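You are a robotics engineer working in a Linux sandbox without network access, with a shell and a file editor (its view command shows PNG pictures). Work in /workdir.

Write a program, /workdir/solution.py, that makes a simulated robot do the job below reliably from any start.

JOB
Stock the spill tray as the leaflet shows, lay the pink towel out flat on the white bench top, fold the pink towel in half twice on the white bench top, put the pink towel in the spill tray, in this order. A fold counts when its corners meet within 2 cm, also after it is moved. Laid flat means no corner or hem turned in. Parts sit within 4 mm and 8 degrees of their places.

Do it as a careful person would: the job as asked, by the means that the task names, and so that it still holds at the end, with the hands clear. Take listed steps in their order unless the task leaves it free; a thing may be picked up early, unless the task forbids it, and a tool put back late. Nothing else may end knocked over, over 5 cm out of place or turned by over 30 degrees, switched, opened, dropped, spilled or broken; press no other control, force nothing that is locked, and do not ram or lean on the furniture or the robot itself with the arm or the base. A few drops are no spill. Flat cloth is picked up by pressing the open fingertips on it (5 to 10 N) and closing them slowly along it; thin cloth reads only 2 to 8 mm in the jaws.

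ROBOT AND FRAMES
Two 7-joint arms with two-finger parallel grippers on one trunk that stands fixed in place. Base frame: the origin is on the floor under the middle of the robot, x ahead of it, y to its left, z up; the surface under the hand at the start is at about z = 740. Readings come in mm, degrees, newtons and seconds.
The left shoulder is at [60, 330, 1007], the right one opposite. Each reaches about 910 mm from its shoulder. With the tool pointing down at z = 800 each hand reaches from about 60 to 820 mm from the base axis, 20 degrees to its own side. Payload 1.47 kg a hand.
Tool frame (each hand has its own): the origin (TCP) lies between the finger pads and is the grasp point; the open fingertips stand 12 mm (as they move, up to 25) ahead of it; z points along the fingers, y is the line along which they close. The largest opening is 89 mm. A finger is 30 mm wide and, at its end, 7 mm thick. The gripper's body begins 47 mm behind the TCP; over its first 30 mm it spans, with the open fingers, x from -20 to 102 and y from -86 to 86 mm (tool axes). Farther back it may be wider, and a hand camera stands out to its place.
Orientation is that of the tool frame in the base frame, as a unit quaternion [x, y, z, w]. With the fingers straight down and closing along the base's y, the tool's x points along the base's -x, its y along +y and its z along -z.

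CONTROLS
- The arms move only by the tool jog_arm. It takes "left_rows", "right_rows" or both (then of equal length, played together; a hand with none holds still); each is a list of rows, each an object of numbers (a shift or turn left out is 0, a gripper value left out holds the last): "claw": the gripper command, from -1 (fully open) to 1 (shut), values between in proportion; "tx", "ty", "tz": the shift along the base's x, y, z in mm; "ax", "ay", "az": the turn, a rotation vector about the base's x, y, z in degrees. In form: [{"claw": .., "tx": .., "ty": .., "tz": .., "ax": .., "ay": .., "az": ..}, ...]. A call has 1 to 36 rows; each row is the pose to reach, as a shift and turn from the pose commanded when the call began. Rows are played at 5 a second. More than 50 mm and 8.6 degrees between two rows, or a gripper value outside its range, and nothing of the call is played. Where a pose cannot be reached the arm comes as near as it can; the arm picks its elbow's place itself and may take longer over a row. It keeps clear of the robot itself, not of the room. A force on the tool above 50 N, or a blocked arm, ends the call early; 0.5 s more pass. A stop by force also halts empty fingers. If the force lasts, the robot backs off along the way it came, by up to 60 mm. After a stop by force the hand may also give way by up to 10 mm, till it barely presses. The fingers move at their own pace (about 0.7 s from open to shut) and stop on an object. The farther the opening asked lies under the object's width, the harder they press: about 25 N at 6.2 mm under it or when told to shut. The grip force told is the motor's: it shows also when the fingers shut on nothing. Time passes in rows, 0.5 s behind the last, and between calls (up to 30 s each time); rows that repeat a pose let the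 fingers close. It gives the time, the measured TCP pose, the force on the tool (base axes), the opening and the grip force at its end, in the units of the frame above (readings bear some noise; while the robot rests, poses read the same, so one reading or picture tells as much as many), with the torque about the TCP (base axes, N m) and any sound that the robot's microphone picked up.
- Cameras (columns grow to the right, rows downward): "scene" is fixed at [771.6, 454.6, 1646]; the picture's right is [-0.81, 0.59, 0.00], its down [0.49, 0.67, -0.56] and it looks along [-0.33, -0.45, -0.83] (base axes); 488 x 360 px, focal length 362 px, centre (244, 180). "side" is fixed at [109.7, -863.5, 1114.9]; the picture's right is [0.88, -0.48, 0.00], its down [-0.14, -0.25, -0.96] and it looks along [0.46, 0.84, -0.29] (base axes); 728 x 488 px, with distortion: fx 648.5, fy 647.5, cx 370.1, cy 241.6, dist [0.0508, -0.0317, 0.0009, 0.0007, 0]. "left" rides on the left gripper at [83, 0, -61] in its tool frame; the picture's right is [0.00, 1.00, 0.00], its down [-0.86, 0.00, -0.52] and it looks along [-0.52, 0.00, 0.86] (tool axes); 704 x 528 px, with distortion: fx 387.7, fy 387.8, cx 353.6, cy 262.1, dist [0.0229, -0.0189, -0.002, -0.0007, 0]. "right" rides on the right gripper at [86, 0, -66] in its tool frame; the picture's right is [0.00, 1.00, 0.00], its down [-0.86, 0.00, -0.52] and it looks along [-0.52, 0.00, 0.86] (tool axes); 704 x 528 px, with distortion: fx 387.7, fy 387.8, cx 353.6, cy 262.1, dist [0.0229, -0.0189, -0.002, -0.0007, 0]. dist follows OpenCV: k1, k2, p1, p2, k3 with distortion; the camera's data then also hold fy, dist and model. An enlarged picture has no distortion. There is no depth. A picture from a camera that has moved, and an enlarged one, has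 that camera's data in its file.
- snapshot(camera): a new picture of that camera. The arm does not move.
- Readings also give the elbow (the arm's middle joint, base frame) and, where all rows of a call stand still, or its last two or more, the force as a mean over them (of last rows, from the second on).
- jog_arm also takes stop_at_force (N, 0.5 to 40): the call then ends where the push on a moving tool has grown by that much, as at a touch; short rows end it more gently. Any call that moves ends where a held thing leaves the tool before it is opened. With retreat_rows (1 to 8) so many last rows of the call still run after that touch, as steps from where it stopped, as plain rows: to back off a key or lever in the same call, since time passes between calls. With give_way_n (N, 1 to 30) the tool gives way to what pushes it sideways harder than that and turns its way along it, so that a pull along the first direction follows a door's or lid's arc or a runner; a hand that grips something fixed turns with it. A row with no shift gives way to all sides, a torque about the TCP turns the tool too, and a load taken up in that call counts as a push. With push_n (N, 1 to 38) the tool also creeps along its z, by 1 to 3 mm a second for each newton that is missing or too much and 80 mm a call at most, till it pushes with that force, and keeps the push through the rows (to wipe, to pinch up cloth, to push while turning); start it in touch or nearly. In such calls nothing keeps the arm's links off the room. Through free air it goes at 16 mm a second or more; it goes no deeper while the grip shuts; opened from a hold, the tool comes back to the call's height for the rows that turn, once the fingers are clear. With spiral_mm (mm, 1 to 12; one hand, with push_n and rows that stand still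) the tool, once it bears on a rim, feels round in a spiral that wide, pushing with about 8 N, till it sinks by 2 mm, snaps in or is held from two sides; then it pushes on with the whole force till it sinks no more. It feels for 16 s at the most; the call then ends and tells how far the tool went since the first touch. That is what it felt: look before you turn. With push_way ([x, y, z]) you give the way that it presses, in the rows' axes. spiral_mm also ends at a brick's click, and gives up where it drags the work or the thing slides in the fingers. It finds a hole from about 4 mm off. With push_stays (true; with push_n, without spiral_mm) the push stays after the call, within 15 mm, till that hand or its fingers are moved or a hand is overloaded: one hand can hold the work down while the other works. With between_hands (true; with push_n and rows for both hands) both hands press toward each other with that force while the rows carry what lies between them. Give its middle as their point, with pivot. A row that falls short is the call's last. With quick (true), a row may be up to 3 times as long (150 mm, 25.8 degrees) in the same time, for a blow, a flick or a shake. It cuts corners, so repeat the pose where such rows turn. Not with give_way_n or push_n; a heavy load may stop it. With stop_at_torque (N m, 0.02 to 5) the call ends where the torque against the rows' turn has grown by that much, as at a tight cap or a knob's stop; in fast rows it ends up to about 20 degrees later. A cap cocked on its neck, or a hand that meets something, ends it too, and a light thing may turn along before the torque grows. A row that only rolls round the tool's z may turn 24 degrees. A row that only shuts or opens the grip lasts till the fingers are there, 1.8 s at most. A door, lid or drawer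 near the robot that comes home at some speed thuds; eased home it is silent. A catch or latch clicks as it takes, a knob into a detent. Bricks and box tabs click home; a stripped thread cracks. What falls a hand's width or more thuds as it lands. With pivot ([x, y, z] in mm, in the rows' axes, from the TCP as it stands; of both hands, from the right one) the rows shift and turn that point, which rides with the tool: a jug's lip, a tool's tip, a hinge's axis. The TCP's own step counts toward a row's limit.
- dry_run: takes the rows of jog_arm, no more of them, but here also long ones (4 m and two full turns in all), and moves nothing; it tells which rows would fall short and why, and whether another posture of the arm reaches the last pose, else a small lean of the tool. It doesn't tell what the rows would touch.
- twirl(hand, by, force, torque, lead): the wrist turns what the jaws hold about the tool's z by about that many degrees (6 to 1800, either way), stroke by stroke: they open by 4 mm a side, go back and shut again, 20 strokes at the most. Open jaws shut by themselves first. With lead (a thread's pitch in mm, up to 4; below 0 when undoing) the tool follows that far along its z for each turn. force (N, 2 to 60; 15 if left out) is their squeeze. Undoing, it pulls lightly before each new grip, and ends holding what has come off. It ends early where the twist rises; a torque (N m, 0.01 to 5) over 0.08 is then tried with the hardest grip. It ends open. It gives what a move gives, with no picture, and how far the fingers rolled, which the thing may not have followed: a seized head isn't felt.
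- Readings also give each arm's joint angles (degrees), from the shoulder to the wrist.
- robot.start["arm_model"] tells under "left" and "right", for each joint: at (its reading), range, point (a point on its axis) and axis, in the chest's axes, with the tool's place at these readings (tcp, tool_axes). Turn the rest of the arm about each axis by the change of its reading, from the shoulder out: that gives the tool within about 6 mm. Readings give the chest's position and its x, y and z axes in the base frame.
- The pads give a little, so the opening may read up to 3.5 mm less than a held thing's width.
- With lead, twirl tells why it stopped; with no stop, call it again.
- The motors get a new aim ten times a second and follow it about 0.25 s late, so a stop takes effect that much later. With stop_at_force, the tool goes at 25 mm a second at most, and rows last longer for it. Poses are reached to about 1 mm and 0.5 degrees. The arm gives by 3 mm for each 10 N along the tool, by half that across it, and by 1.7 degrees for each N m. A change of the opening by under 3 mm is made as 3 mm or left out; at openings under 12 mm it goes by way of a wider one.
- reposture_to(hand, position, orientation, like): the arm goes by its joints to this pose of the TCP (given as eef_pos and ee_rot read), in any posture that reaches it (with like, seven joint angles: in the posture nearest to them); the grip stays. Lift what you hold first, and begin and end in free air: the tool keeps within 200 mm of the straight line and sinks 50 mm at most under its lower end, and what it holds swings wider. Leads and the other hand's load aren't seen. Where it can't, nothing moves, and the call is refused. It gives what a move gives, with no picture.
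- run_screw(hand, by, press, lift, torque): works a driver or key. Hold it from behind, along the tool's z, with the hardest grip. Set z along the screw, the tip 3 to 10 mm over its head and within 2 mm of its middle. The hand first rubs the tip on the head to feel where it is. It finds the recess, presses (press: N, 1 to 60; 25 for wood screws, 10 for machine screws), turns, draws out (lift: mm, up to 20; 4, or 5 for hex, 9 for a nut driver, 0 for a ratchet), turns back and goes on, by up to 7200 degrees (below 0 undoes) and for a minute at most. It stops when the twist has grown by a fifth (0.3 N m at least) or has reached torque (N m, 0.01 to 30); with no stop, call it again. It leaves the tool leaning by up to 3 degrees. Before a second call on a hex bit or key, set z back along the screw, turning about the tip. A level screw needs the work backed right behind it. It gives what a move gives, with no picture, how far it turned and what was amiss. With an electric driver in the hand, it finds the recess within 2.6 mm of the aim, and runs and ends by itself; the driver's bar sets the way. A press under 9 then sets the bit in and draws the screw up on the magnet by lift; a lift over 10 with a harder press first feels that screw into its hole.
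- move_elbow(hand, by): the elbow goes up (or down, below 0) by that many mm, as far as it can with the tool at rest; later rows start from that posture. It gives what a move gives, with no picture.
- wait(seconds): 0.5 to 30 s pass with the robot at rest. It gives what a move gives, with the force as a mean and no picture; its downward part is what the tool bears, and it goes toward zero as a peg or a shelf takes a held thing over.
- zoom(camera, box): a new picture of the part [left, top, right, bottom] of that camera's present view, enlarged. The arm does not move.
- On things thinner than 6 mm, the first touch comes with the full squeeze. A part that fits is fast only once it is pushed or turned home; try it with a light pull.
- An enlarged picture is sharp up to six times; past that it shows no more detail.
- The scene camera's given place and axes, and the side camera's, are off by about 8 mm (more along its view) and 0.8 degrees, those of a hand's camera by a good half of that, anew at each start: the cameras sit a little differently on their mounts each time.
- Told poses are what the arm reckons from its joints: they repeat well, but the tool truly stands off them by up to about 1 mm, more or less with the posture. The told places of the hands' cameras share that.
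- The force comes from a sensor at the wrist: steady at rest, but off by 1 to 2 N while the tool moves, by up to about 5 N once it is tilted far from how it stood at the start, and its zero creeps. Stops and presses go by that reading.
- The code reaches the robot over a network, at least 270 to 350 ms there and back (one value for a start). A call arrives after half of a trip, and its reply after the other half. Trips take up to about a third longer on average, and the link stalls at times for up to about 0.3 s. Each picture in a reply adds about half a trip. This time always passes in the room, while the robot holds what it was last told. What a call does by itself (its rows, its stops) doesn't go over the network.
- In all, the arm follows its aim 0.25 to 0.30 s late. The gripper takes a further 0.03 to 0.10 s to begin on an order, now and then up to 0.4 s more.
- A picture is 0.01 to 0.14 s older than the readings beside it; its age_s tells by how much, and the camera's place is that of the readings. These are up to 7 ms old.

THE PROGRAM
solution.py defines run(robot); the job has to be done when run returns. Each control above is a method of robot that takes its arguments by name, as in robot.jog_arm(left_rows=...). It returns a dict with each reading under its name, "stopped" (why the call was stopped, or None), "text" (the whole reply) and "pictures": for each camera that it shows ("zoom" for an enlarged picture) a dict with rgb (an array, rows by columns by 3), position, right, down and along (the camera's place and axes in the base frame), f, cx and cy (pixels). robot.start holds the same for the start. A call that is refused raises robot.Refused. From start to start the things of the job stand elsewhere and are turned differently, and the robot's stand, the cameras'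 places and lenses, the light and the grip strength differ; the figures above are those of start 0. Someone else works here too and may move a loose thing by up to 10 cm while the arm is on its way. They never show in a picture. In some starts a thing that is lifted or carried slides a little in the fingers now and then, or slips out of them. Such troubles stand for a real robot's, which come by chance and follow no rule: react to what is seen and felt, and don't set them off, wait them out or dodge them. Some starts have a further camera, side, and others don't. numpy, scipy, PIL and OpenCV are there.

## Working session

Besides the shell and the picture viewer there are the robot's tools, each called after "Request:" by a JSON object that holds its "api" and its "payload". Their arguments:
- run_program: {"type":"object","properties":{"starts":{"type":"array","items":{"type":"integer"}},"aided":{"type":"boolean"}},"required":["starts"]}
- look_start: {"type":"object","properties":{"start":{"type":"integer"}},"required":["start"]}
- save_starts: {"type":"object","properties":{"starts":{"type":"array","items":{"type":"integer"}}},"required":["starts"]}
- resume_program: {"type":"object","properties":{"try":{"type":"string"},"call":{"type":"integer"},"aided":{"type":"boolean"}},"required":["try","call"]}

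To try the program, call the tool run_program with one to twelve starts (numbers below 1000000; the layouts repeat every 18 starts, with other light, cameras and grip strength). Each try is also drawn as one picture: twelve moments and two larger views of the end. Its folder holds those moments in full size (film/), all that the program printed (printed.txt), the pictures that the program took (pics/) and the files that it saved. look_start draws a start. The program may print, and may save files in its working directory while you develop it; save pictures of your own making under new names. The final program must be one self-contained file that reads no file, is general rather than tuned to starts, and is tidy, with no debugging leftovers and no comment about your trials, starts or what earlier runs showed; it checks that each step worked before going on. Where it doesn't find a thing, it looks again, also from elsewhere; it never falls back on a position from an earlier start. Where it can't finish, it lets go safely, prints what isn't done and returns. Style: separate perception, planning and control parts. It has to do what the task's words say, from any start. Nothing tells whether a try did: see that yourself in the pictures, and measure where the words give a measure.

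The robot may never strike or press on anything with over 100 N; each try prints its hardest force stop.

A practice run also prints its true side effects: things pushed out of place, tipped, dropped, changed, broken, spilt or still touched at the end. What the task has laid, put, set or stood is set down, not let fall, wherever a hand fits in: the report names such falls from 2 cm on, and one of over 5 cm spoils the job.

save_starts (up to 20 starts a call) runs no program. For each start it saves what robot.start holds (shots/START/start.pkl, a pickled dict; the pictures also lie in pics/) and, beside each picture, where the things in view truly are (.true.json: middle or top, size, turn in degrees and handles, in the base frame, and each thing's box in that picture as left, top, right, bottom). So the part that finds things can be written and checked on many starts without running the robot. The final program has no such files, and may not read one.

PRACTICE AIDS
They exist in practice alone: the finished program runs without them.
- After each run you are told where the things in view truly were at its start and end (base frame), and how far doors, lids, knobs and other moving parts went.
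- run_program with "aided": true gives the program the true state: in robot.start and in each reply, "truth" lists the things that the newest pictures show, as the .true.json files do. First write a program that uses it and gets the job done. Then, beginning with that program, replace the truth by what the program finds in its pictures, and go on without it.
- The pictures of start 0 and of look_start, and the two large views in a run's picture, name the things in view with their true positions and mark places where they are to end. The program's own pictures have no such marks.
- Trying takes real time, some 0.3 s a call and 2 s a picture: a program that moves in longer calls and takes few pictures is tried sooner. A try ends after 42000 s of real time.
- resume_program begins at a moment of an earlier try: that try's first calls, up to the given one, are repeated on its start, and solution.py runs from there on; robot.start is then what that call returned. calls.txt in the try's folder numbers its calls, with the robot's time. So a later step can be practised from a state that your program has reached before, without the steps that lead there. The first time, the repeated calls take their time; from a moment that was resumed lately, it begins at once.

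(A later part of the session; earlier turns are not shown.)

View /workdir/view/a.png

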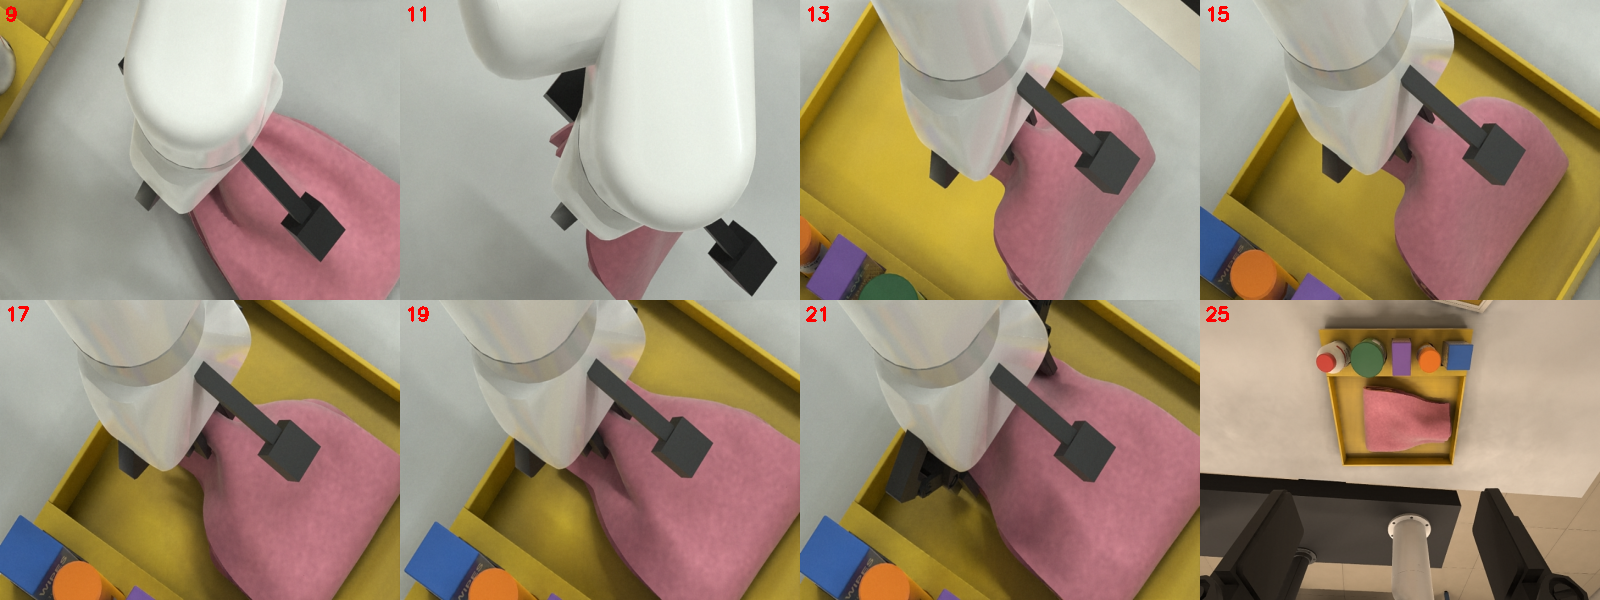

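```bash
cd /workdir && ls && ls src dev && wc -l src/*.py && cat src/i_cloth_plan.py
```

```text
__pycache__
dev
pics
runs
shots
solution.py
src
src_old
start0
view
dev:
build.sh
common.py
ed.py
lg.sh
m2.py
m3.py
montage.py
res.sh
show.py
t1.py
t10.py
t11.py
t12.py
t13.py
t14.py
t15.py
t16.py
t17.py
t2.py
t3.py
t4.py
t5.py
t6.py
t7.py
t8.py
t9.py
tl.sh
var.sh
x_all.py
x_e1.py
x_e2.py
x_e3.py
x_e4.py
x_e5.py
x_e6.py
x_gather.py
x_res.py
x_spy.py
x_stock.py
x_towel.py
x_tw.py
x_var.py
zooms.py

src:
a_geometry.py
b_things.py
c_percept.py
d_percept2.py
e_cloth.py
h_plan.py
i_cloth_plan.py
m_control.py
p_bench.py
q_stock.py
r_towel.py
   234 src/a_geometry.py
   139 src/b_things.py
   225 src/c_percept.py
   210 src/d_percept2.py
   115 src/e_cloth.py
   284 src/h_plan.py
   333 src/i_cloth_plan.py
   127 src/m_control.py
   141 src/p_bench.py
   188 src/q_stock.py
   217 src/r_towel.py
  2213 total


# ======================================================================================
# Planning: room for handling the towel
# ======================================================================================

HANG_Z = 1160.0
LAY_Z = 772.0
ARMS_APART = 160.0


@dataclass(frozen=True)
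class Pinch:
    """How cloth is taken: from which opening, with what push, on how many layers, and the least it then reads."""
    opening: float
    push: float
    layers: int
    least: float

    @property
    def z(self):
        return BENCH_Z + fingertip_lead(0) + 0.55 * self.layers * TOWEL_LAYER


def pinch_poses(hand, xy, way, pinch):
    """The poses at xy that close across this way, the one that winds the wrist less first."""
    middle = middle_yaw(hand, xy)
    yaws = sorted((wound(hand, xy, bearing(way) + turn) for turn in (0, 180)), key=lambda yaw: abs(yaw - middle))
    return [pose for pose in (Pose(at_height(xy, pinch.z), yaw) for yaw in yaws) if can_take(hand, pose)]


def leaning_out(hand, pose):
    """The pose, its fingers leant away from the shoulder if the arm needs that to reach it."""
    outward = unit((pose.pos - SHOULDER[hand])[:2])
    leant = (replace(pose, lean=pose.lean + angle * outward) for angle in np.arange(0.0, 31.0, 3.0))
    return next((option for option in leant if in_reach(hand, option.shifted(10 * outward))), pose)


def reach_at(z):
    """How far from its shoulder, seen from above, a hand reaches with its fingers down."""
    return np.sqrt(ARM_SPAN[1] ** 2 - (z + WRIST_BEHIND_TCP - SHOULDER["left"][2]) ** 2) + WRIST_OFFSET


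class Room:
    """The space that the towel and the hands have on the bench."""

    def __init__(self, world):
        self.world = world
        self.obstacles = Obstacles(world.solids(towel=False))
        self.grid = LevelMap((-200, -1100), (1300, 1100), 5.0)
        bench = self.grid.fill(rectangle((520, 1000), (world.front_x + 260, 0)))
        tall = np.any([self.grid.fill(hull_of(s[:, :2])) for s in world.solids(towel=False, tray=False)], 0)
        taken = ~bench | tall | self.grid.fill(world.tray.to_base(rectangle(TRAY_SIZE)))
        self.to_anything, self.to_tall = (ndimage.distance_transform_edt(~mask) * self.grid.cell
                                          for mask in (taken, tall))

    def distance(self, distances, points):
        cells = np.clip(np.round(self.grid.to_cells(points)).astype(int), 0, np.array(distances.shape[::-1]) - 1)
        return distances[cells[..., 1], cells[..., 0]]

    def fits(self, paths, opening):
        """Whether the hands can go these ways in step, clear of the things on the bench and of each other."""
        if not all(can_take(hand, pose) for hand, path in paths.items() for pose in path):
            return False
        points = hand_points(opening)
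        for poses in zip(*paths.values()):
            bodies = [pose.to_base(points) for pose in poses]
            arms = [np.linspace(SHOULDER[hand][:2], pose.pos[:2], 20) for hand, pose in zip(paths, poses)]
            if self.obstacles.gap(bodies) < 8 or len(poses) == 2 and (
                    least_distance(*arms) < ARMS_APART or least_distance(*bodies) < 25):
                return False
        return True

    def fits_pinch(self, poses, pinch):
        return (self.fits({hand: [pose] for hand, pose in poses.items()}, pinch.opening)
                and self.fits({hand: [pose.shifted(LOOK_BACK * UP)] for hand, pose in poses.items()}, FULL_OPENING))

    @property
    def hanging_spot(self):
        """Where the right hand holds the towel up: well over the bench, and left of the tray."""
        return np.array([min(self.world.front_x + 190, 470.0),
                         max(tray_solid(self.world.tray)[:, 1].max() + 60, -30.0)])


def least_distance(first, second):
    return cKDTree(first).query(second)[0].min()


# ======================================================================================
# Planning: spreading the towel
# ======================================================================================

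TIP_PINCH = Pinch(44.0, 7.0, 1, 2.2)
TOP_PINCH = Pinch(30.0, 6.0, 1, 2.2)
TIP_INSET = 18.0
TAUT_SHORTFALL = 48.0


@dataclass(frozen=True)
class Line:
    """Two hands side by side: their middle, the bearing from the right one to the left one, and their distance."""
    middle: np.ndarray
    way: float
    span: float

    def spot(self, hand):
        return self.middle + at_height(SIDE[hand] * self.span / 2 * heading(self.way), 0.0)

    def toward(self, other, share):
        return Line(*(a + share * (b - a) for a, b in
                      ((self.middle, other.middle), (self.way, other.way), (self.span, other.span))))


@dataclass(frozen=True)
class Hold:
    """The towel held by two tips. side is 1 where its body lies to the left of the line, else -1; the yaws,
    counted from the line's bearing, point each hand along its corner's diagonal."""
    pinches: dict
    line: Line
    side: float
    yaws: dict

    def paths(self, lines):
        return {hand: [leaning_out(hand, Pose(line.spot(hand), line.way + self.yaws[hand])) for line in lines]
                for hand in HANDS}

    def lifting(self, room):
        """The lines from the pinches up to where the towel hangs free."""
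        span = min(self.line.span, 330.0) - 14
        low = Line(self.line.middle + 70 * UP, self.line.way, span)
        high = replace(low, middle=low.middle + 170 * UP)
        return [low] + [high.toward(hanging(room, span), share) for share in np.linspace(0, 1, 7)]


def hanging(room, span):
    return Line(at_height(room.hanging_spot + [0, span / 2], HANG_Z), 90.0, span)


def pair_cost(first, second):
    """How unlikely two tips are to be the ends of one side, a long one for choice."""
    distance = norm(first.xy - second.xy)
    misfit = min(abs(distance - TOWEL_LONG + 6), abs(distance - TOWEL_SHORT + 6) + 12)
    return first.doubt + second.doubt + min(misfit / 12, 2.5)


def holds_on(room, cloth, tips):
    """The ways in which the hands can take these tips, one each, and hang the towel up."""
    spots = {hand: tip.xy + TIP_INSET * tip.inward for hand, tip in tips.items()}
    between = spots["left"] - spots["right"]
    line = Line(at_height((spots["left"] + spots["right"]) / 2, TIP_PINCH.z), 90 + wrap(bearing(between) - 90),
                norm(between))
    side = 1.0 if (cloth.middle - line.middle[:2]) @ across(between) > 0 else -1.0
    diagonals = {"right": 45 * side, "left": 180 - 45 * side}
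    for poses in itertools.product(*(pinch_poses(hand, spots[hand], tips[hand].inward, TIP_PINCH) for hand in HANDS)):
        pinches = dict(zip(HANDS, poses))
        hold = Hold(pinches, line, side, {
            hand: pose.yaw - line.way + wrap(line.way + diagonals[hand] - bearing(tips[hand].inward))
            for hand, pose in pinches.items()})
        lines = hold.lifting(room) + [hanging(room, 420.0)]
        if room.fits_pinch(pinches, TIP_PINCH) and room.fits(hold.paths(lines), 10.0):
            yield hold


def ranked_tips(cloth, shunned):
    """The towel's tips, likeliest corner first; those near the shunned spots count as less likely."""
    tips = [replace(tip, doubt=tip.doubt + 1.5 * sum(norm(tip.xy - spot) < 50 for spot in shunned))
            for tip in cloth.tips()]
    return sorted(tips, key=lambda tip: tip.doubt)


def choose_hold(room, cloth, shunned):
    """The best two-handed hold for spreading the towel, or None."""
    tips = [tip for tip in ranked_tips(cloth, shunned) if room.distance(room.to_anything, tip.xy + 10 * tip.inward) > 0]
    pairs = sorted(itertools.permutations(tips, 2), key=lambda pair: pair_cost(*pair) + (
        abs(wrap(bearing(pair[0].xy - pair[1].xy) - 90)) / 120) ** 2)
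    return next((hold for pair in pairs for hold in holds_on(room, cloth, dict(zip(HANDS, pair)))), None)


def laying(room, hold, span):
    """The lines that take the hanging towel to where its lower edge lands, and those that draw it out from there."""
    by_long_side = span > (TOWEL_LONG + TOWEL_SHORT) / 2 - TAUT_SHORTFALL
    length = TOWEL_SHORT if by_long_side else TOWEL_LONG
    start_z = LAY_Z + length + 5
    middles = LevelMap((room.world.front_x + 100, -60), (700, 380), 12.0).points.reshape(-1, 2)
    best_place = np.array([min(room.world.front_x + 190, 490.0), 150.0])
    options = []
    for way, drag in itertools.product(np.arange(15.0, 166.0, 7.5), (35, 15, 0, -60, -150)):
        along, behind = heading(way), hold.side * across(heading(way))
        ends = middles - (length / 2 - 13) * behind
        starts = ends + (length + drag) * behind
        swept = along_outline(rectangle((span + 50, length + max(drag, 0) + 30), (0, (length + max(drag, 0)) / 2)),
                              25.0)[0] @ [along, behind]
        good = room.distance(room.to_anything, ends[:, None] + swept).min(1) > 8
        costs = (np.linalg.norm(middles - best_place, axis=1) / 20 + (35 - drag) / 8
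                 + abs(wrap(way - (90 if by_long_side else 0), 180)) / 6)
        for hand in HANDS:
            aside = SIDE[hand] * span / 2 * along
            good &= np.linalg.norm(starts + aside - SHOULDER[hand][:2], axis=1) < reach_at(start_z) + 70
            for corners in (ends + aside, ends + aside + (length - 26) * behind):
                costs += np.maximum(np.linalg.norm(corners - SHOULDER[hand][:2], axis=1) - reach_at(LAY_Z) + 35, 0) / 3
                costs += np.maximum(120 - room.distance(room.to_tall, corners), 0) / 3
        options += [(costs[k], way, starts[k], ends[k]) for k in np.flatnonzero(good)[np.argsort(costs[good])[:12]]]
    for _, way, start, end in sorted(options, key=lambda option: option[0]):
        over, down = Line(at_height(start, start_z), way, span), Line(at_height(end, LAY_Z), way, span)
        high = replace(over, middle=at_height(start, min(start_z + 40, HANG_Z)))
        there = [hanging(room, span).toward(high, share) for share in np.linspace(0.2, 1, 5)] + [over]
        low = Line(at_height(end + 25 * unit(start - end), LAY_Z + 12), way, span)
        drawing = [over.toward(low, share) for share in (0.25, 0.5, 0.75, 1.0)]
        drawing += [down, replace(down, middle=at_height(end + 6 * unit(start - end), LAY_Z))]
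        if room.fits(hold.paths(there + drawing), TIP_PINCH.opening):
            return there, drawing
    return [hanging(room, span)], [replace(hanging(room, span), middle=at_height(hanging(room, span).middle, 830.0))]


def choose_spot(room, cloth, shunned, pinch, inset):
    """A hand and its pose for taking the towel at one spot, so far inside a tip or else anywhere; or None."""
    spots = [(tip.xy + inset * tip.inward, tip.inward) for tip in ranked_tips(cloth, shunned)]
    spots += [(cloth.middle + share * (xy - cloth.middle), unit(cloth.middle - xy))
              for share in (0.7, 0.4, 0.1) for xy in cloth.outline[::25]]
    for (xy, way), hand in itertools.product(spots, HANDS):
        on_rack = TRAY_TOP - BENCH_Z if room.world.levels_at(xy)[-1:] == [TRAY_TOP] else 0.0
        for pose in pinch_poses(hand, xy, way, pinch):
            if xy[0] > room.world.front_x + 12 and room.fits_pinch({hand: pose.shifted(on_rack * UP)}, pinch):
                return hand, pose.shifted(on_rack * UP)
    return None


def trailing(room, hand, pose):
    """One hand's way to lift the towel clear by one spot, and to draw it out to the left on the bench."""
    start = room.hanging_spot
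    poses = [pose.shifted(100 * UP), pose.at_z(HANG_Z), replace(pose, pos=at_height(start, HANG_Z + 70))]
    poses += [replace(pose, pos=at_height(start + [0, y], z)) for y, z in ((5, HANG_Z + 30), (195, 985), (390, 790), (405, LAY_Z))]
    return [drawn_in(hand, leaning_out(hand, replace(p, lean=np.zeros(2)))) for p in poses]


# ======================================================================================
# Planning: folding the towel and putting it in the tray
# ======================================================================================

@dataclass(frozen=True)
class Fold:
    """How an edge is taken over: pinched so far inside it, along an arc so high, to so far short of the other edge,
    where the fingers lean back at a height, open so far, and leave onward by so much."""
    pinch: Pinch
    inset: float
    arc: float
    short: float
    lean: float
    end_z: float
    release: float
    onward: float


FIRST_FOLD = Fold(Pinch(40.0, 7.0, 1, 2.2), 14.0, 90.0, 35.0, 15.0, 780.0, 26.0, 25.0)
SECOND_FOLD = Fold(Pinch(50.0, 7.0, 2, 7.0), 1.0, 125.0, 62.0, 40.0, 792.0, 30.0, 40.0)
PILE_PINCH = Pinch(76.0, 9.0, 4, 14.0)
LAYER_CREEP = 8.0


def fold_paths(room, cloth, fold, lanes, way, fingers_across):
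    """The hands' ways for a fold, or None. Each lane runs that way from one edge to the other."""
    ends = [(cloth.edge_near(start, -way) + fold.inset * way, cloth.edge_near(end, way) - fold.short * way)
            for start, end in lanes]
    for hands in itertools.permutations(HANDS, len(lanes)):
        for poses in itertools.product(*(pinch_poses(hand, start, fingers_across, fold.pinch)
                                         for hand, (start, _) in zip(hands, ends))):
            paths = {}
            for hand, pose, (_, end) in zip(hands, poses, ends):
                goal = Pose(at_height(end, fold.end_z), pose.yaw, -fold.lean * way)
                paths[hand] = [pose.toward(goal, (1 - np.cos(t)) / 2).shifted(fold.arc * np.sin(t) * UP)
                               for t in np.linspace(0, np.pi, 15)]
            leaving = {hand: path + [path[-1].shifted([*(fold.onward * way), 40])] for hand, path in paths.items()}
            if room.fits_pinch(dict(zip(hands, poses)), fold.pinch) and room.fits(leaving, fold.release):
                return paths
    return None


def toward_right_hand(cloth):
    """The direction along the towel's length in which its end lies nearer to the right shoulder."""
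    corners = cloth.corners()
    along = unit(corners[1] + corners[2] - corners[0] - corners[3])
    return along * np.sign(along @ (SHOULDER["right"][:2] - cloth.middle))


def first_fold(room, cloth):
    """Both hands take a long edge onto the other. The upper layer is laid a little toward the end that will lie
    still in the second fold, in which it creeps the other way. Returns the paths and their way, or None."""
    creep = LAYER_CREEP * toward_right_hand(cloth)
    for first in ([1, 0], [-1, 0]):
        inward = across(creep) * np.sign(across(creep) @ first)
        corners = cloth.side_facing(inward)
        way, along = unit(corners[2] + corners[3] - corners[0] - corners[1]), unit(corners[1] - corners[0])
        lanes = [(corners[0] + 18 * along, corners[3] + 18 * along + creep),
                 (corners[1] - 18 * along, corners[2] - 18 * along + creep)]
        paths = fold_paths(room, cloth, FIRST_FOLD, lanes, way, along)
        if paths:
            return paths, way
    return None


def second_fold(room, cloth, loose_way):
    """One hand takes the far end onto the end nearer to the right hand, holding it nearer to the loose edges."""
    corners = cloth.side_facing(loose_way)
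    way = toward_right_hand(cloth)
    start, end = sorted(corners[:2], key=lambda corner: corner @ way)
    way = unit(end - start)
    inward = across(way) * np.sign(across(way) @ -loose_way)
    paths = fold_paths(room, cloth, SECOND_FOLD, [(start + 58 * inward, end + 58 * inward)], way, way)
    return paths and (paths, way)


PILE_INSET = 26.0
PILE_LIFT = ((0, 30), (-60, 140), (-150, 200))
PILE_LAY = ((-160, 200), (-155, 168), (-115, 135), (-62, 85), (-22, 35), (0, 8))


def into_tray(room, cloth, loose_way):
    """The right hand's pinch on the folded towel's loose end, its way up, and its way down into the well; or None."""
    tray = room.world.tray
    corners = cloth.side_facing(loose_way)
    way = unit(corners[0] + corners[1] - corners[2] - corners[3])
    spot = cloth.edge_near((corners[0] + corners[1]) / 2, way) - PILE_INSET * way
    options = []
    for pose, end in itertools.product(pinch_poses("right", spot, way, PILE_PINCH), (1.0, -1.0)):
        onward = end * heading(tray.yaw)
        xy = tray.to_base(np.array(WELL_CENTRE)) + (WELL_SIZE[0] / 2 - PILE_INSET - 18) * onward
        goal = Pose(at_height(xy, pose.pos[2] + TRAY_FLOOR - BENCH_Z),
                    wound("right", xy, pose.yaw + bearing(onward) - bearing(way)))
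        up = [leaning_out("right", pose.shifted([*(along * way), z])) for along, z in PILE_LIFT]
        down = [leaning_out("right", goal.shifted([*(along * onward), z])) for along, z in PILE_LAY]
        if room.fits_pinch({"right": pose}, PILE_PINCH) and room.fits({"right": up + down}, PILE_PINCH.opening):
            options.append((abs(goal.yaw - pose.yaw) + abs(pose.yaw - middle_yaw("right", spot)) / 3, pose, up, down))
    return min(options, key=lambda option: option[0])[1:] if options else None
```

```bash
cd /workdir && cat src/r_towel.py
```

```text
# ======================================================================================
# The job: the towel
# ======================================================================================

EMPTY_READING = 2.0
TAUT_FORCE = 0.7
MOST_GOES = 30


class Mishap(Exception):
    """The towel was not as expected, or was missed or lost."""


class TowelHands:
    """Looking at the towel, and taking, moving and letting go of it."""

    def __init__(self, worker):
        self.worker, self.rig, self.world = worker, worker.rig, worker.world

    def observe(self, folds=0, level=BENCH_Z):
        """The whole towel, seen from above."""
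        for attempt in range(8):
            if self.world.towel is None:
                self.search()
            box = cv2.boxPoints(cv2.minAreaRect(self.world.towel.astype(np.float32)))
            middle = at_height(box.mean(0), level)
            hand = "left" if middle[1] > -110 else "right"
            easy = middle_yaw(hand, middle)
            yaw = easy + wrap(bearing(min(box[1] - box[0], box[2] - box[1], key=norm)) - easy, 180)
            pose = viewing(hand, middle, 430 + 25 * (attempt // 2), yaw + 30 * (attempt // 3), slant=24)
            cloth = spot_cloth(self.worker.look_from_above(hand, pose), 2 ** folds * TOWEL_LAYER, level)
            self.world.towel = cloth and hull_of(cloth.outline)
            if cloth and cloth.is_whole and (norm(cloth.middle - middle[:2]) < 70 or attempt > 1):
                return cloth
        raise Trouble("the towel could not be seen as a whole")

    def search(self):
        for hand in HANDS:
            cloths = [cloth for cloth in map(spot_cloth, self.worker.sweep(hand)) if cloth and cloth.cover > 0.12]
            if cloths:
                self.world.towel = hull_of(max(cloths, key=lambda cloth: cloth.cover).outline)
                return
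        raise Trouble("the towel was not found")

    def holding(self):
        return [hand for hand in HANDS if EMPTY_READING < self.rig.opening(hand) < 24]

    def approach(self, poses):
        """Bring these hands over their poses, open; the other one stays out of the way."""
        for hand in HANDS:
            if hand not in poses:
                self.worker.park(hand)
        for hand, pose in poses.items():
            self.worker.swing_over(hand, pose)
        if self.rig.follow({hand: [pose.shifted(LOOK_BACK * UP)] for hand, pose in poses.items()},
                           openings=dict.fromkeys(poses, FULL_OPENING)):
            raise Mishap

    def take(self, cloth, poses, pinch):
        """Pinch the towel, if it still lies as it was seen. Returns how far from there each hand found it."""
        self.approach(poses)
        shifts = {}
        for hand, pose in poses.items():
            near = spot_cloth(self.rig.look(hand), pinch.layers * TOWEL_LAYER)
            shifts[hand] = near and near.shift_from(cloth, pose.pos[:2])
            if shifts[hand] is None:
                raise Mishap
        self.pinch({hand: pose.shifted(shifts[hand]) for hand, pose in poses.items()}, pinch)
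        return shifts

    def pinch(self, poses, pinch):
        """Press the open fingertips on the cloth and close them slowly along it."""
        openings = [pinch.opening] * 10 + list(np.arange(pinch.opening - 4, 11.9, -4)) + [0.0] * 4
        self.rig.follow({hand: [pose.shifted((20 + 2 * pinch.layers) * UP)] for hand, pose in poses.items()},
                        speed=150, openings=dict.fromkeys(poses, pinch.opening))
        self.rig.press(poses, openings, pinch.push)
        if any(self.rig.opening(hand) < pinch.least for hand in poses):
            self.release(poses, pinch.opening)
            raise Mishap

    def carry(self, paths, speed=120.0):
        if self.rig.follow(paths, speed) or any(self.rig.opening(hand) < EMPTY_READING for hand in paths):
            raise Mishap

    def release(self, hands, opening, onward=(0.0, 0.0)):
        """Open the fingers slowly, and lift them off the towel."""
        self.rig.open_slowly(hands, opening)
        self.leave(hands, onward)

    def smooth_down(self, hands):
        """Let go with the fingertips lightly on the cloth, so that they smooth out the pleat of the pinch."""
        self.rig.follow({hand: [self.rig.pose(hand).at_z(LAY_Z - 3)] for hand in hands}, speed=60)
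        self.rig.press(hands, [0.0, 0.0, *np.linspace(14.0, 62.0, 9)], 2.5)
        self.leave(hands)

    def leave(self, hands, onward=(0.0, 0.0)):
        self.rig.follow({hand: [drawn_in(hand, self.rig.pose(hand).shifted([*onward, z])) for z in (40, 110)]
                         for hand in hands}, speed=100)

    def stretch(self, room, hold, span):
        """Draw the hands apart till the hanging towel is taut between them. Returns their distance."""
        def pull():
            return (self.rig.force("right")[1] - self.rig.force("left")[1]) / 2

        slack = pull()
        while pull() - slack < TAUT_FORCE and span < 440:
            span += 9.0
            self.carry(hold.paths([hanging(room, span)] * 3))
        return span - max(pull() - slack - 1.0, 0.0) / 0.35

    def trail(self, room, hand):
        """Hang the towel from one hand and draw it out on the bench; the other hand lets go."""
        self.rig.grip({OTHER[hand]: FULL_OPENING})
        self.worker.park(OTHER[hand])
        path = trailing(room, hand, self.rig.pose(hand))
        self.world.towel = hull_of([pose.pos[:2] + aside for pose in path[-4:] for aside in ([-60, 0], [60, 0])])
        for pose in path:
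            if self.rig.opening(hand) > EMPTY_READING:
                self.rig.move(hand, pose, speed=130)
        self.release([hand], TIP_PINCH.opening)


class Folder:
    """Takes the towel through its steps, going back to spreading it whenever its shape is not as it should be."""

    def __init__(self, worker):
        self.worker, self.rig, self.world = worker, worker.rig, worker.world
        self.hands = TowelHands(worker)
        self.folds = None
        self.loose_way = None
        self.shunned = []
        self.covers = []

    def finish(self):
        for _ in range(MOST_GOES):
            cloth = self.hands.observe(self.folds or 0)
            if self.folds is None or not cloth.has_folds(self.folds):
                self.folds = 0 if cloth.has_folds(0) else None
            room = Room(self.world)
            try:
                if self.folds == 2:
                    if self.put_in_tray(room, cloth):
                        return
                elif self.folds is None or not self.fold(room, cloth):
                    self.spread(room, cloth)
            except Mishap:
                self.recover(room)
        raise Trouble("the towel would not lie as it should")

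    def recover(self, room):
        holding = self.hands.holding()
        if holding:
            self.hands.trail(room, holding[0])

    def spread(self, room, cloth):
        """Hang the towel taut between two tips and draw it out; where that gets nowhere, shake it out by one spot."""
        stuck = len(self.covers) > 1 and cloth.cover < 0.75 and cloth.cover < max(self.covers[-2:]) + 0.03
        hold = None if stuck else choose_hold(room, cloth, self.shunned)
        self.covers.append(cloth.cover)
        if hold is None:
            return self.shake_out(room, cloth, stuck)
        self.shunned = [pose.pos[:2] for pose in hold.pinches.values()]
        self.hands.take(cloth, hold.pinches, TIP_PINCH)
        lines = hold.lifting(room)
        self.hands.carry(hold.paths(lines), 150)
        there, drawing = laying(room, hold, self.hands.stretch(room, hold, lines[-1].span))
        self.hands.carry(hold.paths(there), 100)
        self.world.towel = hull_of([line.spot(hand)[:2] for line in (there[-1], drawing[-1]) for hand in HANDS])
        self.hands.carry(hold.paths(drawing))
        self.shunned = [self.rig.pose(hand).pos[:2] for hand in HANDS]
        self.hands.smooth_down(HANDS)

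    def shake_out(self, room, cloth, top_only):
        pinch, inset = (TOP_PINCH, 50.0) if top_only else (TIP_PINCH, TIP_INSET)
        choice = choose_spot(room, cloth, self.shunned, pinch, inset)
        if choice is None:
            raise Trouble("no hand can get at the towel")
        hand, pose = choice
        self.shunned = [pose.pos[:2]]
        self.hands.approach({hand: pose})
        self.hands.pinch({hand: pose}, pinch)
        self.covers = []
        self.hands.trail(room, hand)

    def fold(self, room, cloth):
        """Make the next fold. False if the towel does not lie where that can be done."""
        fold = (FIRST_FOLD, SECOND_FOLD)[self.folds]
        plan = second_fold(room, cloth, self.loose_way) if self.folds else first_fold(room, cloth)
        if plan is None:
            return False
        paths, way = plan
        shifts = self.hands.take(cloth, {hand: path[0] for hand, path in paths.items()}, fold.pinch)
        self.hands.carry({hand: [pose.shifted(shifts[hand]) for pose in path[1:]] for hand, path in paths.items()})
        self.hands.release(paths, fold.release, fold.onward * way)
        self.folds, self.loose_way = self.folds + 1, way
        self.covers = []
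        return True

    def put_in_tray(self, room, cloth):
        """Lift the folded towel by its loose end and lay it in the tray's well. True if it is seen to lie there."""
        plan = into_tray(room, cloth, self.loose_way)
        if plan is None:
            raise Trouble("the folded towel cannot be brought to the tray")
        pose, up, down = plan
        shift = self.hands.take(cloth, {"right": pose}, PILE_PINCH)["right"]
        self.hands.carry({"right": [waypoint.shifted(shift) for waypoint in up]})
        self.world.towel = None
        load = block((-45, 45), (-75, 75), (0, 175), 25.0)
        self.hands.carry({"right": route("right", self.rig.pose("right"), down[0], self.world, 30.0, load)}, 110)
        self.hands.carry({"right": down[1:]}, 100)
        self.hands.release(["right"], PILE_PINCH.opening)
        well = self.world.tray.to_base(rectangle(WELL_SIZE, WELL_CENTRE))
        self.world.towel = well
        cloth = self.hands.observe(2, TRAY_FLOOR)
        return True
```

```bash
cd /workdir && cat src/e_cloth.py src/b_things.py
```

```text
# ======================================================================================
# Perception: the towel
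# ======================================================================================

OUTLINE_STEP = 2.0
# Size and allowed misfit of the towel when flat, folded once and folded twice.
TOWEL_SHAPES = (((TOWEL_LONG, TOWEL_SHORT), (17.0, 16.0, 24.0)),
                ((TOWEL_LONG + 3, TOWEL_SHORT / 2 + 3), (18.0, 14.0, 26.0)),
                ((TOWEL_LONG / 2 + 4, TOWEL_SHORT / 2 + 4), (22.0, 16.0, 26.0)))


@dataclass(frozen=True)
class Tip:
    """A spot where the towel's outline juts out; doubt grows as it looks less like one of its own corners."""
    xy: np.ndarray
    inward: np.ndarray
    doubt: float


@dataclass(frozen=True)
class Cloth:
    """The towel's outline from above, evenly spaced and anticlockwise; seen is False where it may go on unseen."""
    outline: np.ndarray
    seen: np.ndarray

    @property
    def is_whole(self):
        return self.seen.mean() > 0.985

    @property
    def middle(self):
        return middle_of(self.outline)

    @property
    def cover(self):
        return area_of(self.outline) / (TOWEL_LONG * TOWEL_SHORT)

    def tips(self):
        def angles(length):
            before, after = (np.roll(self.outline, int(side * length / OUTLINE_STEP), 0) - self.outline
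                             for side in (1, -1))
            ways = [np.degrees(np.arctan2(leg[:, 1], leg[:, 0])) for leg in (before, after)]
            return (ways[0] - ways[1]) % 360, ways[1]

        (near, _), (middle, onward), (far, _) = angles(10), angles(28), angles(70)
        peaks = (middle < 140) & (middle == ndimage.minimum_filter1d(middle, 25, mode="wrap")) & self.seen
        doubts = np.maximum(near - 100, 0) / 10 + np.abs(middle - 88) / 20 + np.abs(far - 88) / 30
        return [Tip(self.outline[k], heading(onward[k] + middle[k] / 2), float(doubts[k]))
                for k in np.flatnonzero(peaks)]

    def corners(self):
        """Its four outermost points, anticlockwise, the first two being the ends of a long side."""
        box = cv2.boxPoints(cv2.minAreaRect(self.outline.astype(np.float32)))
        along = unit(max(box[1] - box[0], box[2] - box[1], key=norm))
        return self.outline[np.argmax(self.outline @ (rectangle((2, 2)) @ [along, across(along)]).T, 0)]

    def misfit(self, size):
        """By how much it differs from a rectangle of this size: in its sides, its straightness and its diagonals."""
        corners = self.corners()
        sides = np.linalg.norm(np.roll(corners, -1, 0) - corners, axis=1)
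        return (np.abs(sides - np.tile(size, 2)).max(), np.abs(outside_by(corners, self.outline)).max(),
                abs(norm(corners[0] - corners[2]) - norm(corners[1] - corners[3])))

    def has_folds(self, count):
        """Whether it has the shape of the towel lying flat, or folded in half so many times."""
        size, slack = TOWEL_SHAPES[count]
        if count == 0 and (self.cover < 0.96 or sum(tip.doubt < 2.5 for tip in self.tips()) < 4):
            return False
        return bool(np.all(np.less(self.misfit(size), slack)))

    def side_facing(self, way):
        """The corners, beginning with the ends of the side that faces that way."""
        turns = [np.roll(self.corners(), -k, 0) for k in range(4)]
        return max(turns, key=lambda corners: unit(corners[0] + corners[1] - corners[2] - corners[3]) @ way)

    def edge_near(self, xy, outward):
        """The point of the outline that lies on the line through xy in that direction."""
        offsets = self.outline - xy
        near = (np.abs(offsets @ across(outward)) < 12) & (np.abs(offsets @ outward) < 45)
        return xy + outward * (np.median(offsets[near] @ outward) if near.any() else 0.0)

    def shift_from(self, earlier, around):
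        """How far the outline around a spot lies from an earlier one; None if it is not the same there."""
        points = self.outline[self.seen & (np.linalg.norm(self.outline - around, axis=1) < 110)]
        if len(points) < 25:
            return None
        shifts = LevelMap((-16, -16), (17, 17), 1.0).points.reshape(-1, 2)
        misses = np.minimum(cKDTree(earlier.outline).query(points[None] - shifts[:, None])[0], 10).mean(1)
        best = np.argmin(misses + 0.02 * np.linalg.norm(shifts, axis=1))
        return shifts[best] if misses[best] < 5.5 and norm(shifts[best]) < 14 else None


def towel_mask(view):
    mask = cv2.morphologyEx(tint_mask(view, PINK).astype(np.uint8), cv2.MORPH_OPEN, np.ones((2, 2)))
    return cv2.morphologyEx(mask, cv2.MORPH_CLOSE, np.ones((3, 3)))


def spot_cloth(view, thickness=TOWEL_LAYER, level=BENCH_Z):
    """The towel in a picture, or None. Its outline is the foot of its near edges and the top of its far ones."""
    contours = cv2.findContours(towel_mask(view), cv2.RETR_EXTERNAL, cv2.CHAIN_APPROX_NONE)[0]
    if not contours:
        return None
    pixels = max(contours, key=cv2.contourArea)[:, 0].astype(float)
    feet, tops = (view.on_level(pixels, level + z)[:, :2] for z in (TOWEL_LAYER / 2, thickness - TOWEL_LAYER / 2))
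    if not 50 ** 2 < area_of(feet) < 1000 ** 2:
        return None
    onward = ndimage.gaussian_filter1d(feet, 4, axis=0, order=1, mode="wrap")
    points = np.where(((across(onward.T).T * (feet - view.position[:2])).sum(1) < 0)[:, None], tops, feet)
    points = ndimage.gaussian_filter1d(points, 1, axis=0, mode="wrap")
    lengths = np.cumsum(np.linalg.norm(points - np.roll(points, 1, 0), axis=1))
    x, y, seen = (np.interp(np.arange(0, lengths[-1], OUTLINE_STEP), lengths, values, period=lengths[-1])
                  for values in (*points.T, clear_pixels(view, pixels, 2)))
    return Cloth(np.stack([x, y], 1), seen > 0.99)

# ======================================================================================
# The things of the job
# ======================================================================================

@dataclass(frozen=True)
class Tint:
    hue: float
    spread: float
    least_saturation: float


YELLOW = Tint(46, 9, 0.42)
PINK = Tint(345, 13, 0.19)


@dataclass(frozen=True)
class Item:
    """A part of the kit: a cylinder (one size) or a box (two), and its pocket along the tray's rack.

    Its mark tells its top end: a height, and the HSV channel that is lower there than at the mirrored height.
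    """
    name: str
    tint: Tint
    size: tuple
    height: float
    pocket_x: float
    grip_height: float
    mark: tuple
    tinted_size: tuple
    tinted_from: float = 0.0

    @property
    def is_round(self):
        return len(self.size) == 1

    @property
    def radius(self):
        return self.size[0] / 2 if self.is_round else norm(self.size) / 2


def cross_section(size, centre=(0.0, 0.0)):
    return circle(size[0], centre) if len(size) == 1 else rectangle(size, centre)


# In the order of the leaflet's steps.
KIT = (
    Item("disinfectant bottle", Tint(3, 8, 0.45), (40,), 112, -96.0, 70, (104, 2), (24,), 96),
    Item("absorbent shaker", Tint(127, 27, 0.22), (48,), 90, -41.0, 64, (83, 2), (48.6,)),
    Item("glove pack", Tint(275, 28, 0.22), (28, 46), 85, 8.5, 62, (64, 1), (28, 46)),
    Item("waste bag roll", Tint(23, 9, 0.42), (32,), 95, 51.0, 66, (66, 1), (32,)),
    Item("wipe pack", Tint(220, 14, 0.33), (36, 36), 75, 97.0, 58, (55, 1), (36, 36)),
)

NECK = 12.0

TOWEL_LONG, TOWEL_SHORT, TOWEL_LAYER = 376.0, 276.0, 6.0

TRAY_SIZE = (250.0, 270.0)
TRAY_TOP = BENCH_Z + 32.0
TRAY_FLOOR = BENCH_Z + 4.0
POCKET_Y = 98.5
POCKET_PLAY = 3.0
WELL_CENTRE = (0.0, -34.5)
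WELL_SIZE = (240.0, 191.0)


def pocket_outline(item):
    return cross_section([side + POCKET_PLAY for side in item.size], (item.pocket_x, POCKET_Y))


LEAFLET_FOOT = (420.0, 193.0)
LEAFLET_BOARD = 300.0
LEAFLET_SLOPE = 62.0
LEAFLET_PICTURES = [(along, up) for along in (-152.0, -51.0, 50.0, 151.0) for up in (55.0, 186.0)]


def on_leaflet(spots):
    """Points of the leaflet's board, given along it and up it, in the leaflet's own frame."""
    spots = np.asarray(spots, float)
    run, rise = heading(LEAFLET_SLOPE)
    return np.stack([spots[:, 0], spots[:, 1] * run - LEAFLET_FOOT[1] / 2, BENCH_Z + spots[:, 1] * rise], -1)


def leaflet_solid():
    board = on_leaflet(rectangle((LEAFLET_FOOT[0], LEAFLET_BOARD), (0, LEAFLET_BOARD / 2)))
    return np.vstack([board, at_height(rectangle(LEAFLET_FOOT), BENCH_Z)])


def prism(outline, low, high):
    return np.vstack([at_height(outline, low), at_height(outline, high)])


def item_body(item):
    """The corners of an item below its neck, in its own frame."""
    return prism(cross_section(item.size), 0.0, item.tinted_from - NECK if item.tinted_from else item.height)


def item_solid(item, tinted=False):
    """The corners of an item, or of its coloured part, in its own frame."""
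    coloured = prism(cross_section(item.tinted_size), item.tinted_from, item.height)
    return coloured if tinted or not item.tinted_from else np.vstack([item_body(item), coloured])


def item_middle(item, frame):
    return frame.to_base(item.height / 2 * UP)


def resting(item, xy, axes, level=BENCH_Z):
    """The item turned to these axes, with its middle over xy and its lowest point at that level."""
    lowest = (item_solid(item) @ axes[2]).min()
    return Frame(at_height(xy - item.height / 2 * axes[:2, 2], level - lowest), axes)


def tray_solid(tray, grow=0.0):
    return tray.to_base(prism(rectangle(np.add(TRAY_SIZE, 2 * grow)), BENCH_Z, TRAY_TOP))


def tray_parts(tray):
    """The tray's rack and walls as convex solids."""
    width, depth = TRAY_SIZE
    rack = depth / 2 - WELL_CENTRE[1] - WELL_SIZE[1] / 2
    sides = [rectangle((width, rack), (0, (depth - rack) / 2)), rectangle((width, 5), (0, 2.5 - depth / 2)),
             rectangle((5, depth), (width / 2 - 2.5, 0)), rectangle((5, depth), (2.5 - width / 2, 0))]
    return [tray.to_base(prism(side, BENCH_Z, TRAY_TOP)) for side in sides]


def fingertip_lead(opening):
    """How far the fingertips stand ahead of the TCP; they advance as the fingers close."""
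    return float(np.interp(opening, [0, 20, 40, 60, 75, 89], [25, 24.7, 23, 19.8, 16.3, 12]))


def finger_solids(opening):
    """The pads and knuckles of both fingers, as convex solids in the tool frame."""
    half, lead = opening / 2, fingertip_lead(opening)
    parts = [((-15, 15), (half, half + 7), (lead - 62, lead)), ((-8, 8), (half + 7, half + 15), (lead - 62, lead - 7)),
             ((-17, 17), (half + 3, half + 36), (-80, lead - 43)), ((-17, 17), (0, 86), (-85, -62))]
    return [np.array(list(itertools.product(*part)), float) * [1, side, 1] for part in parts for side in (-1, 1)]
```

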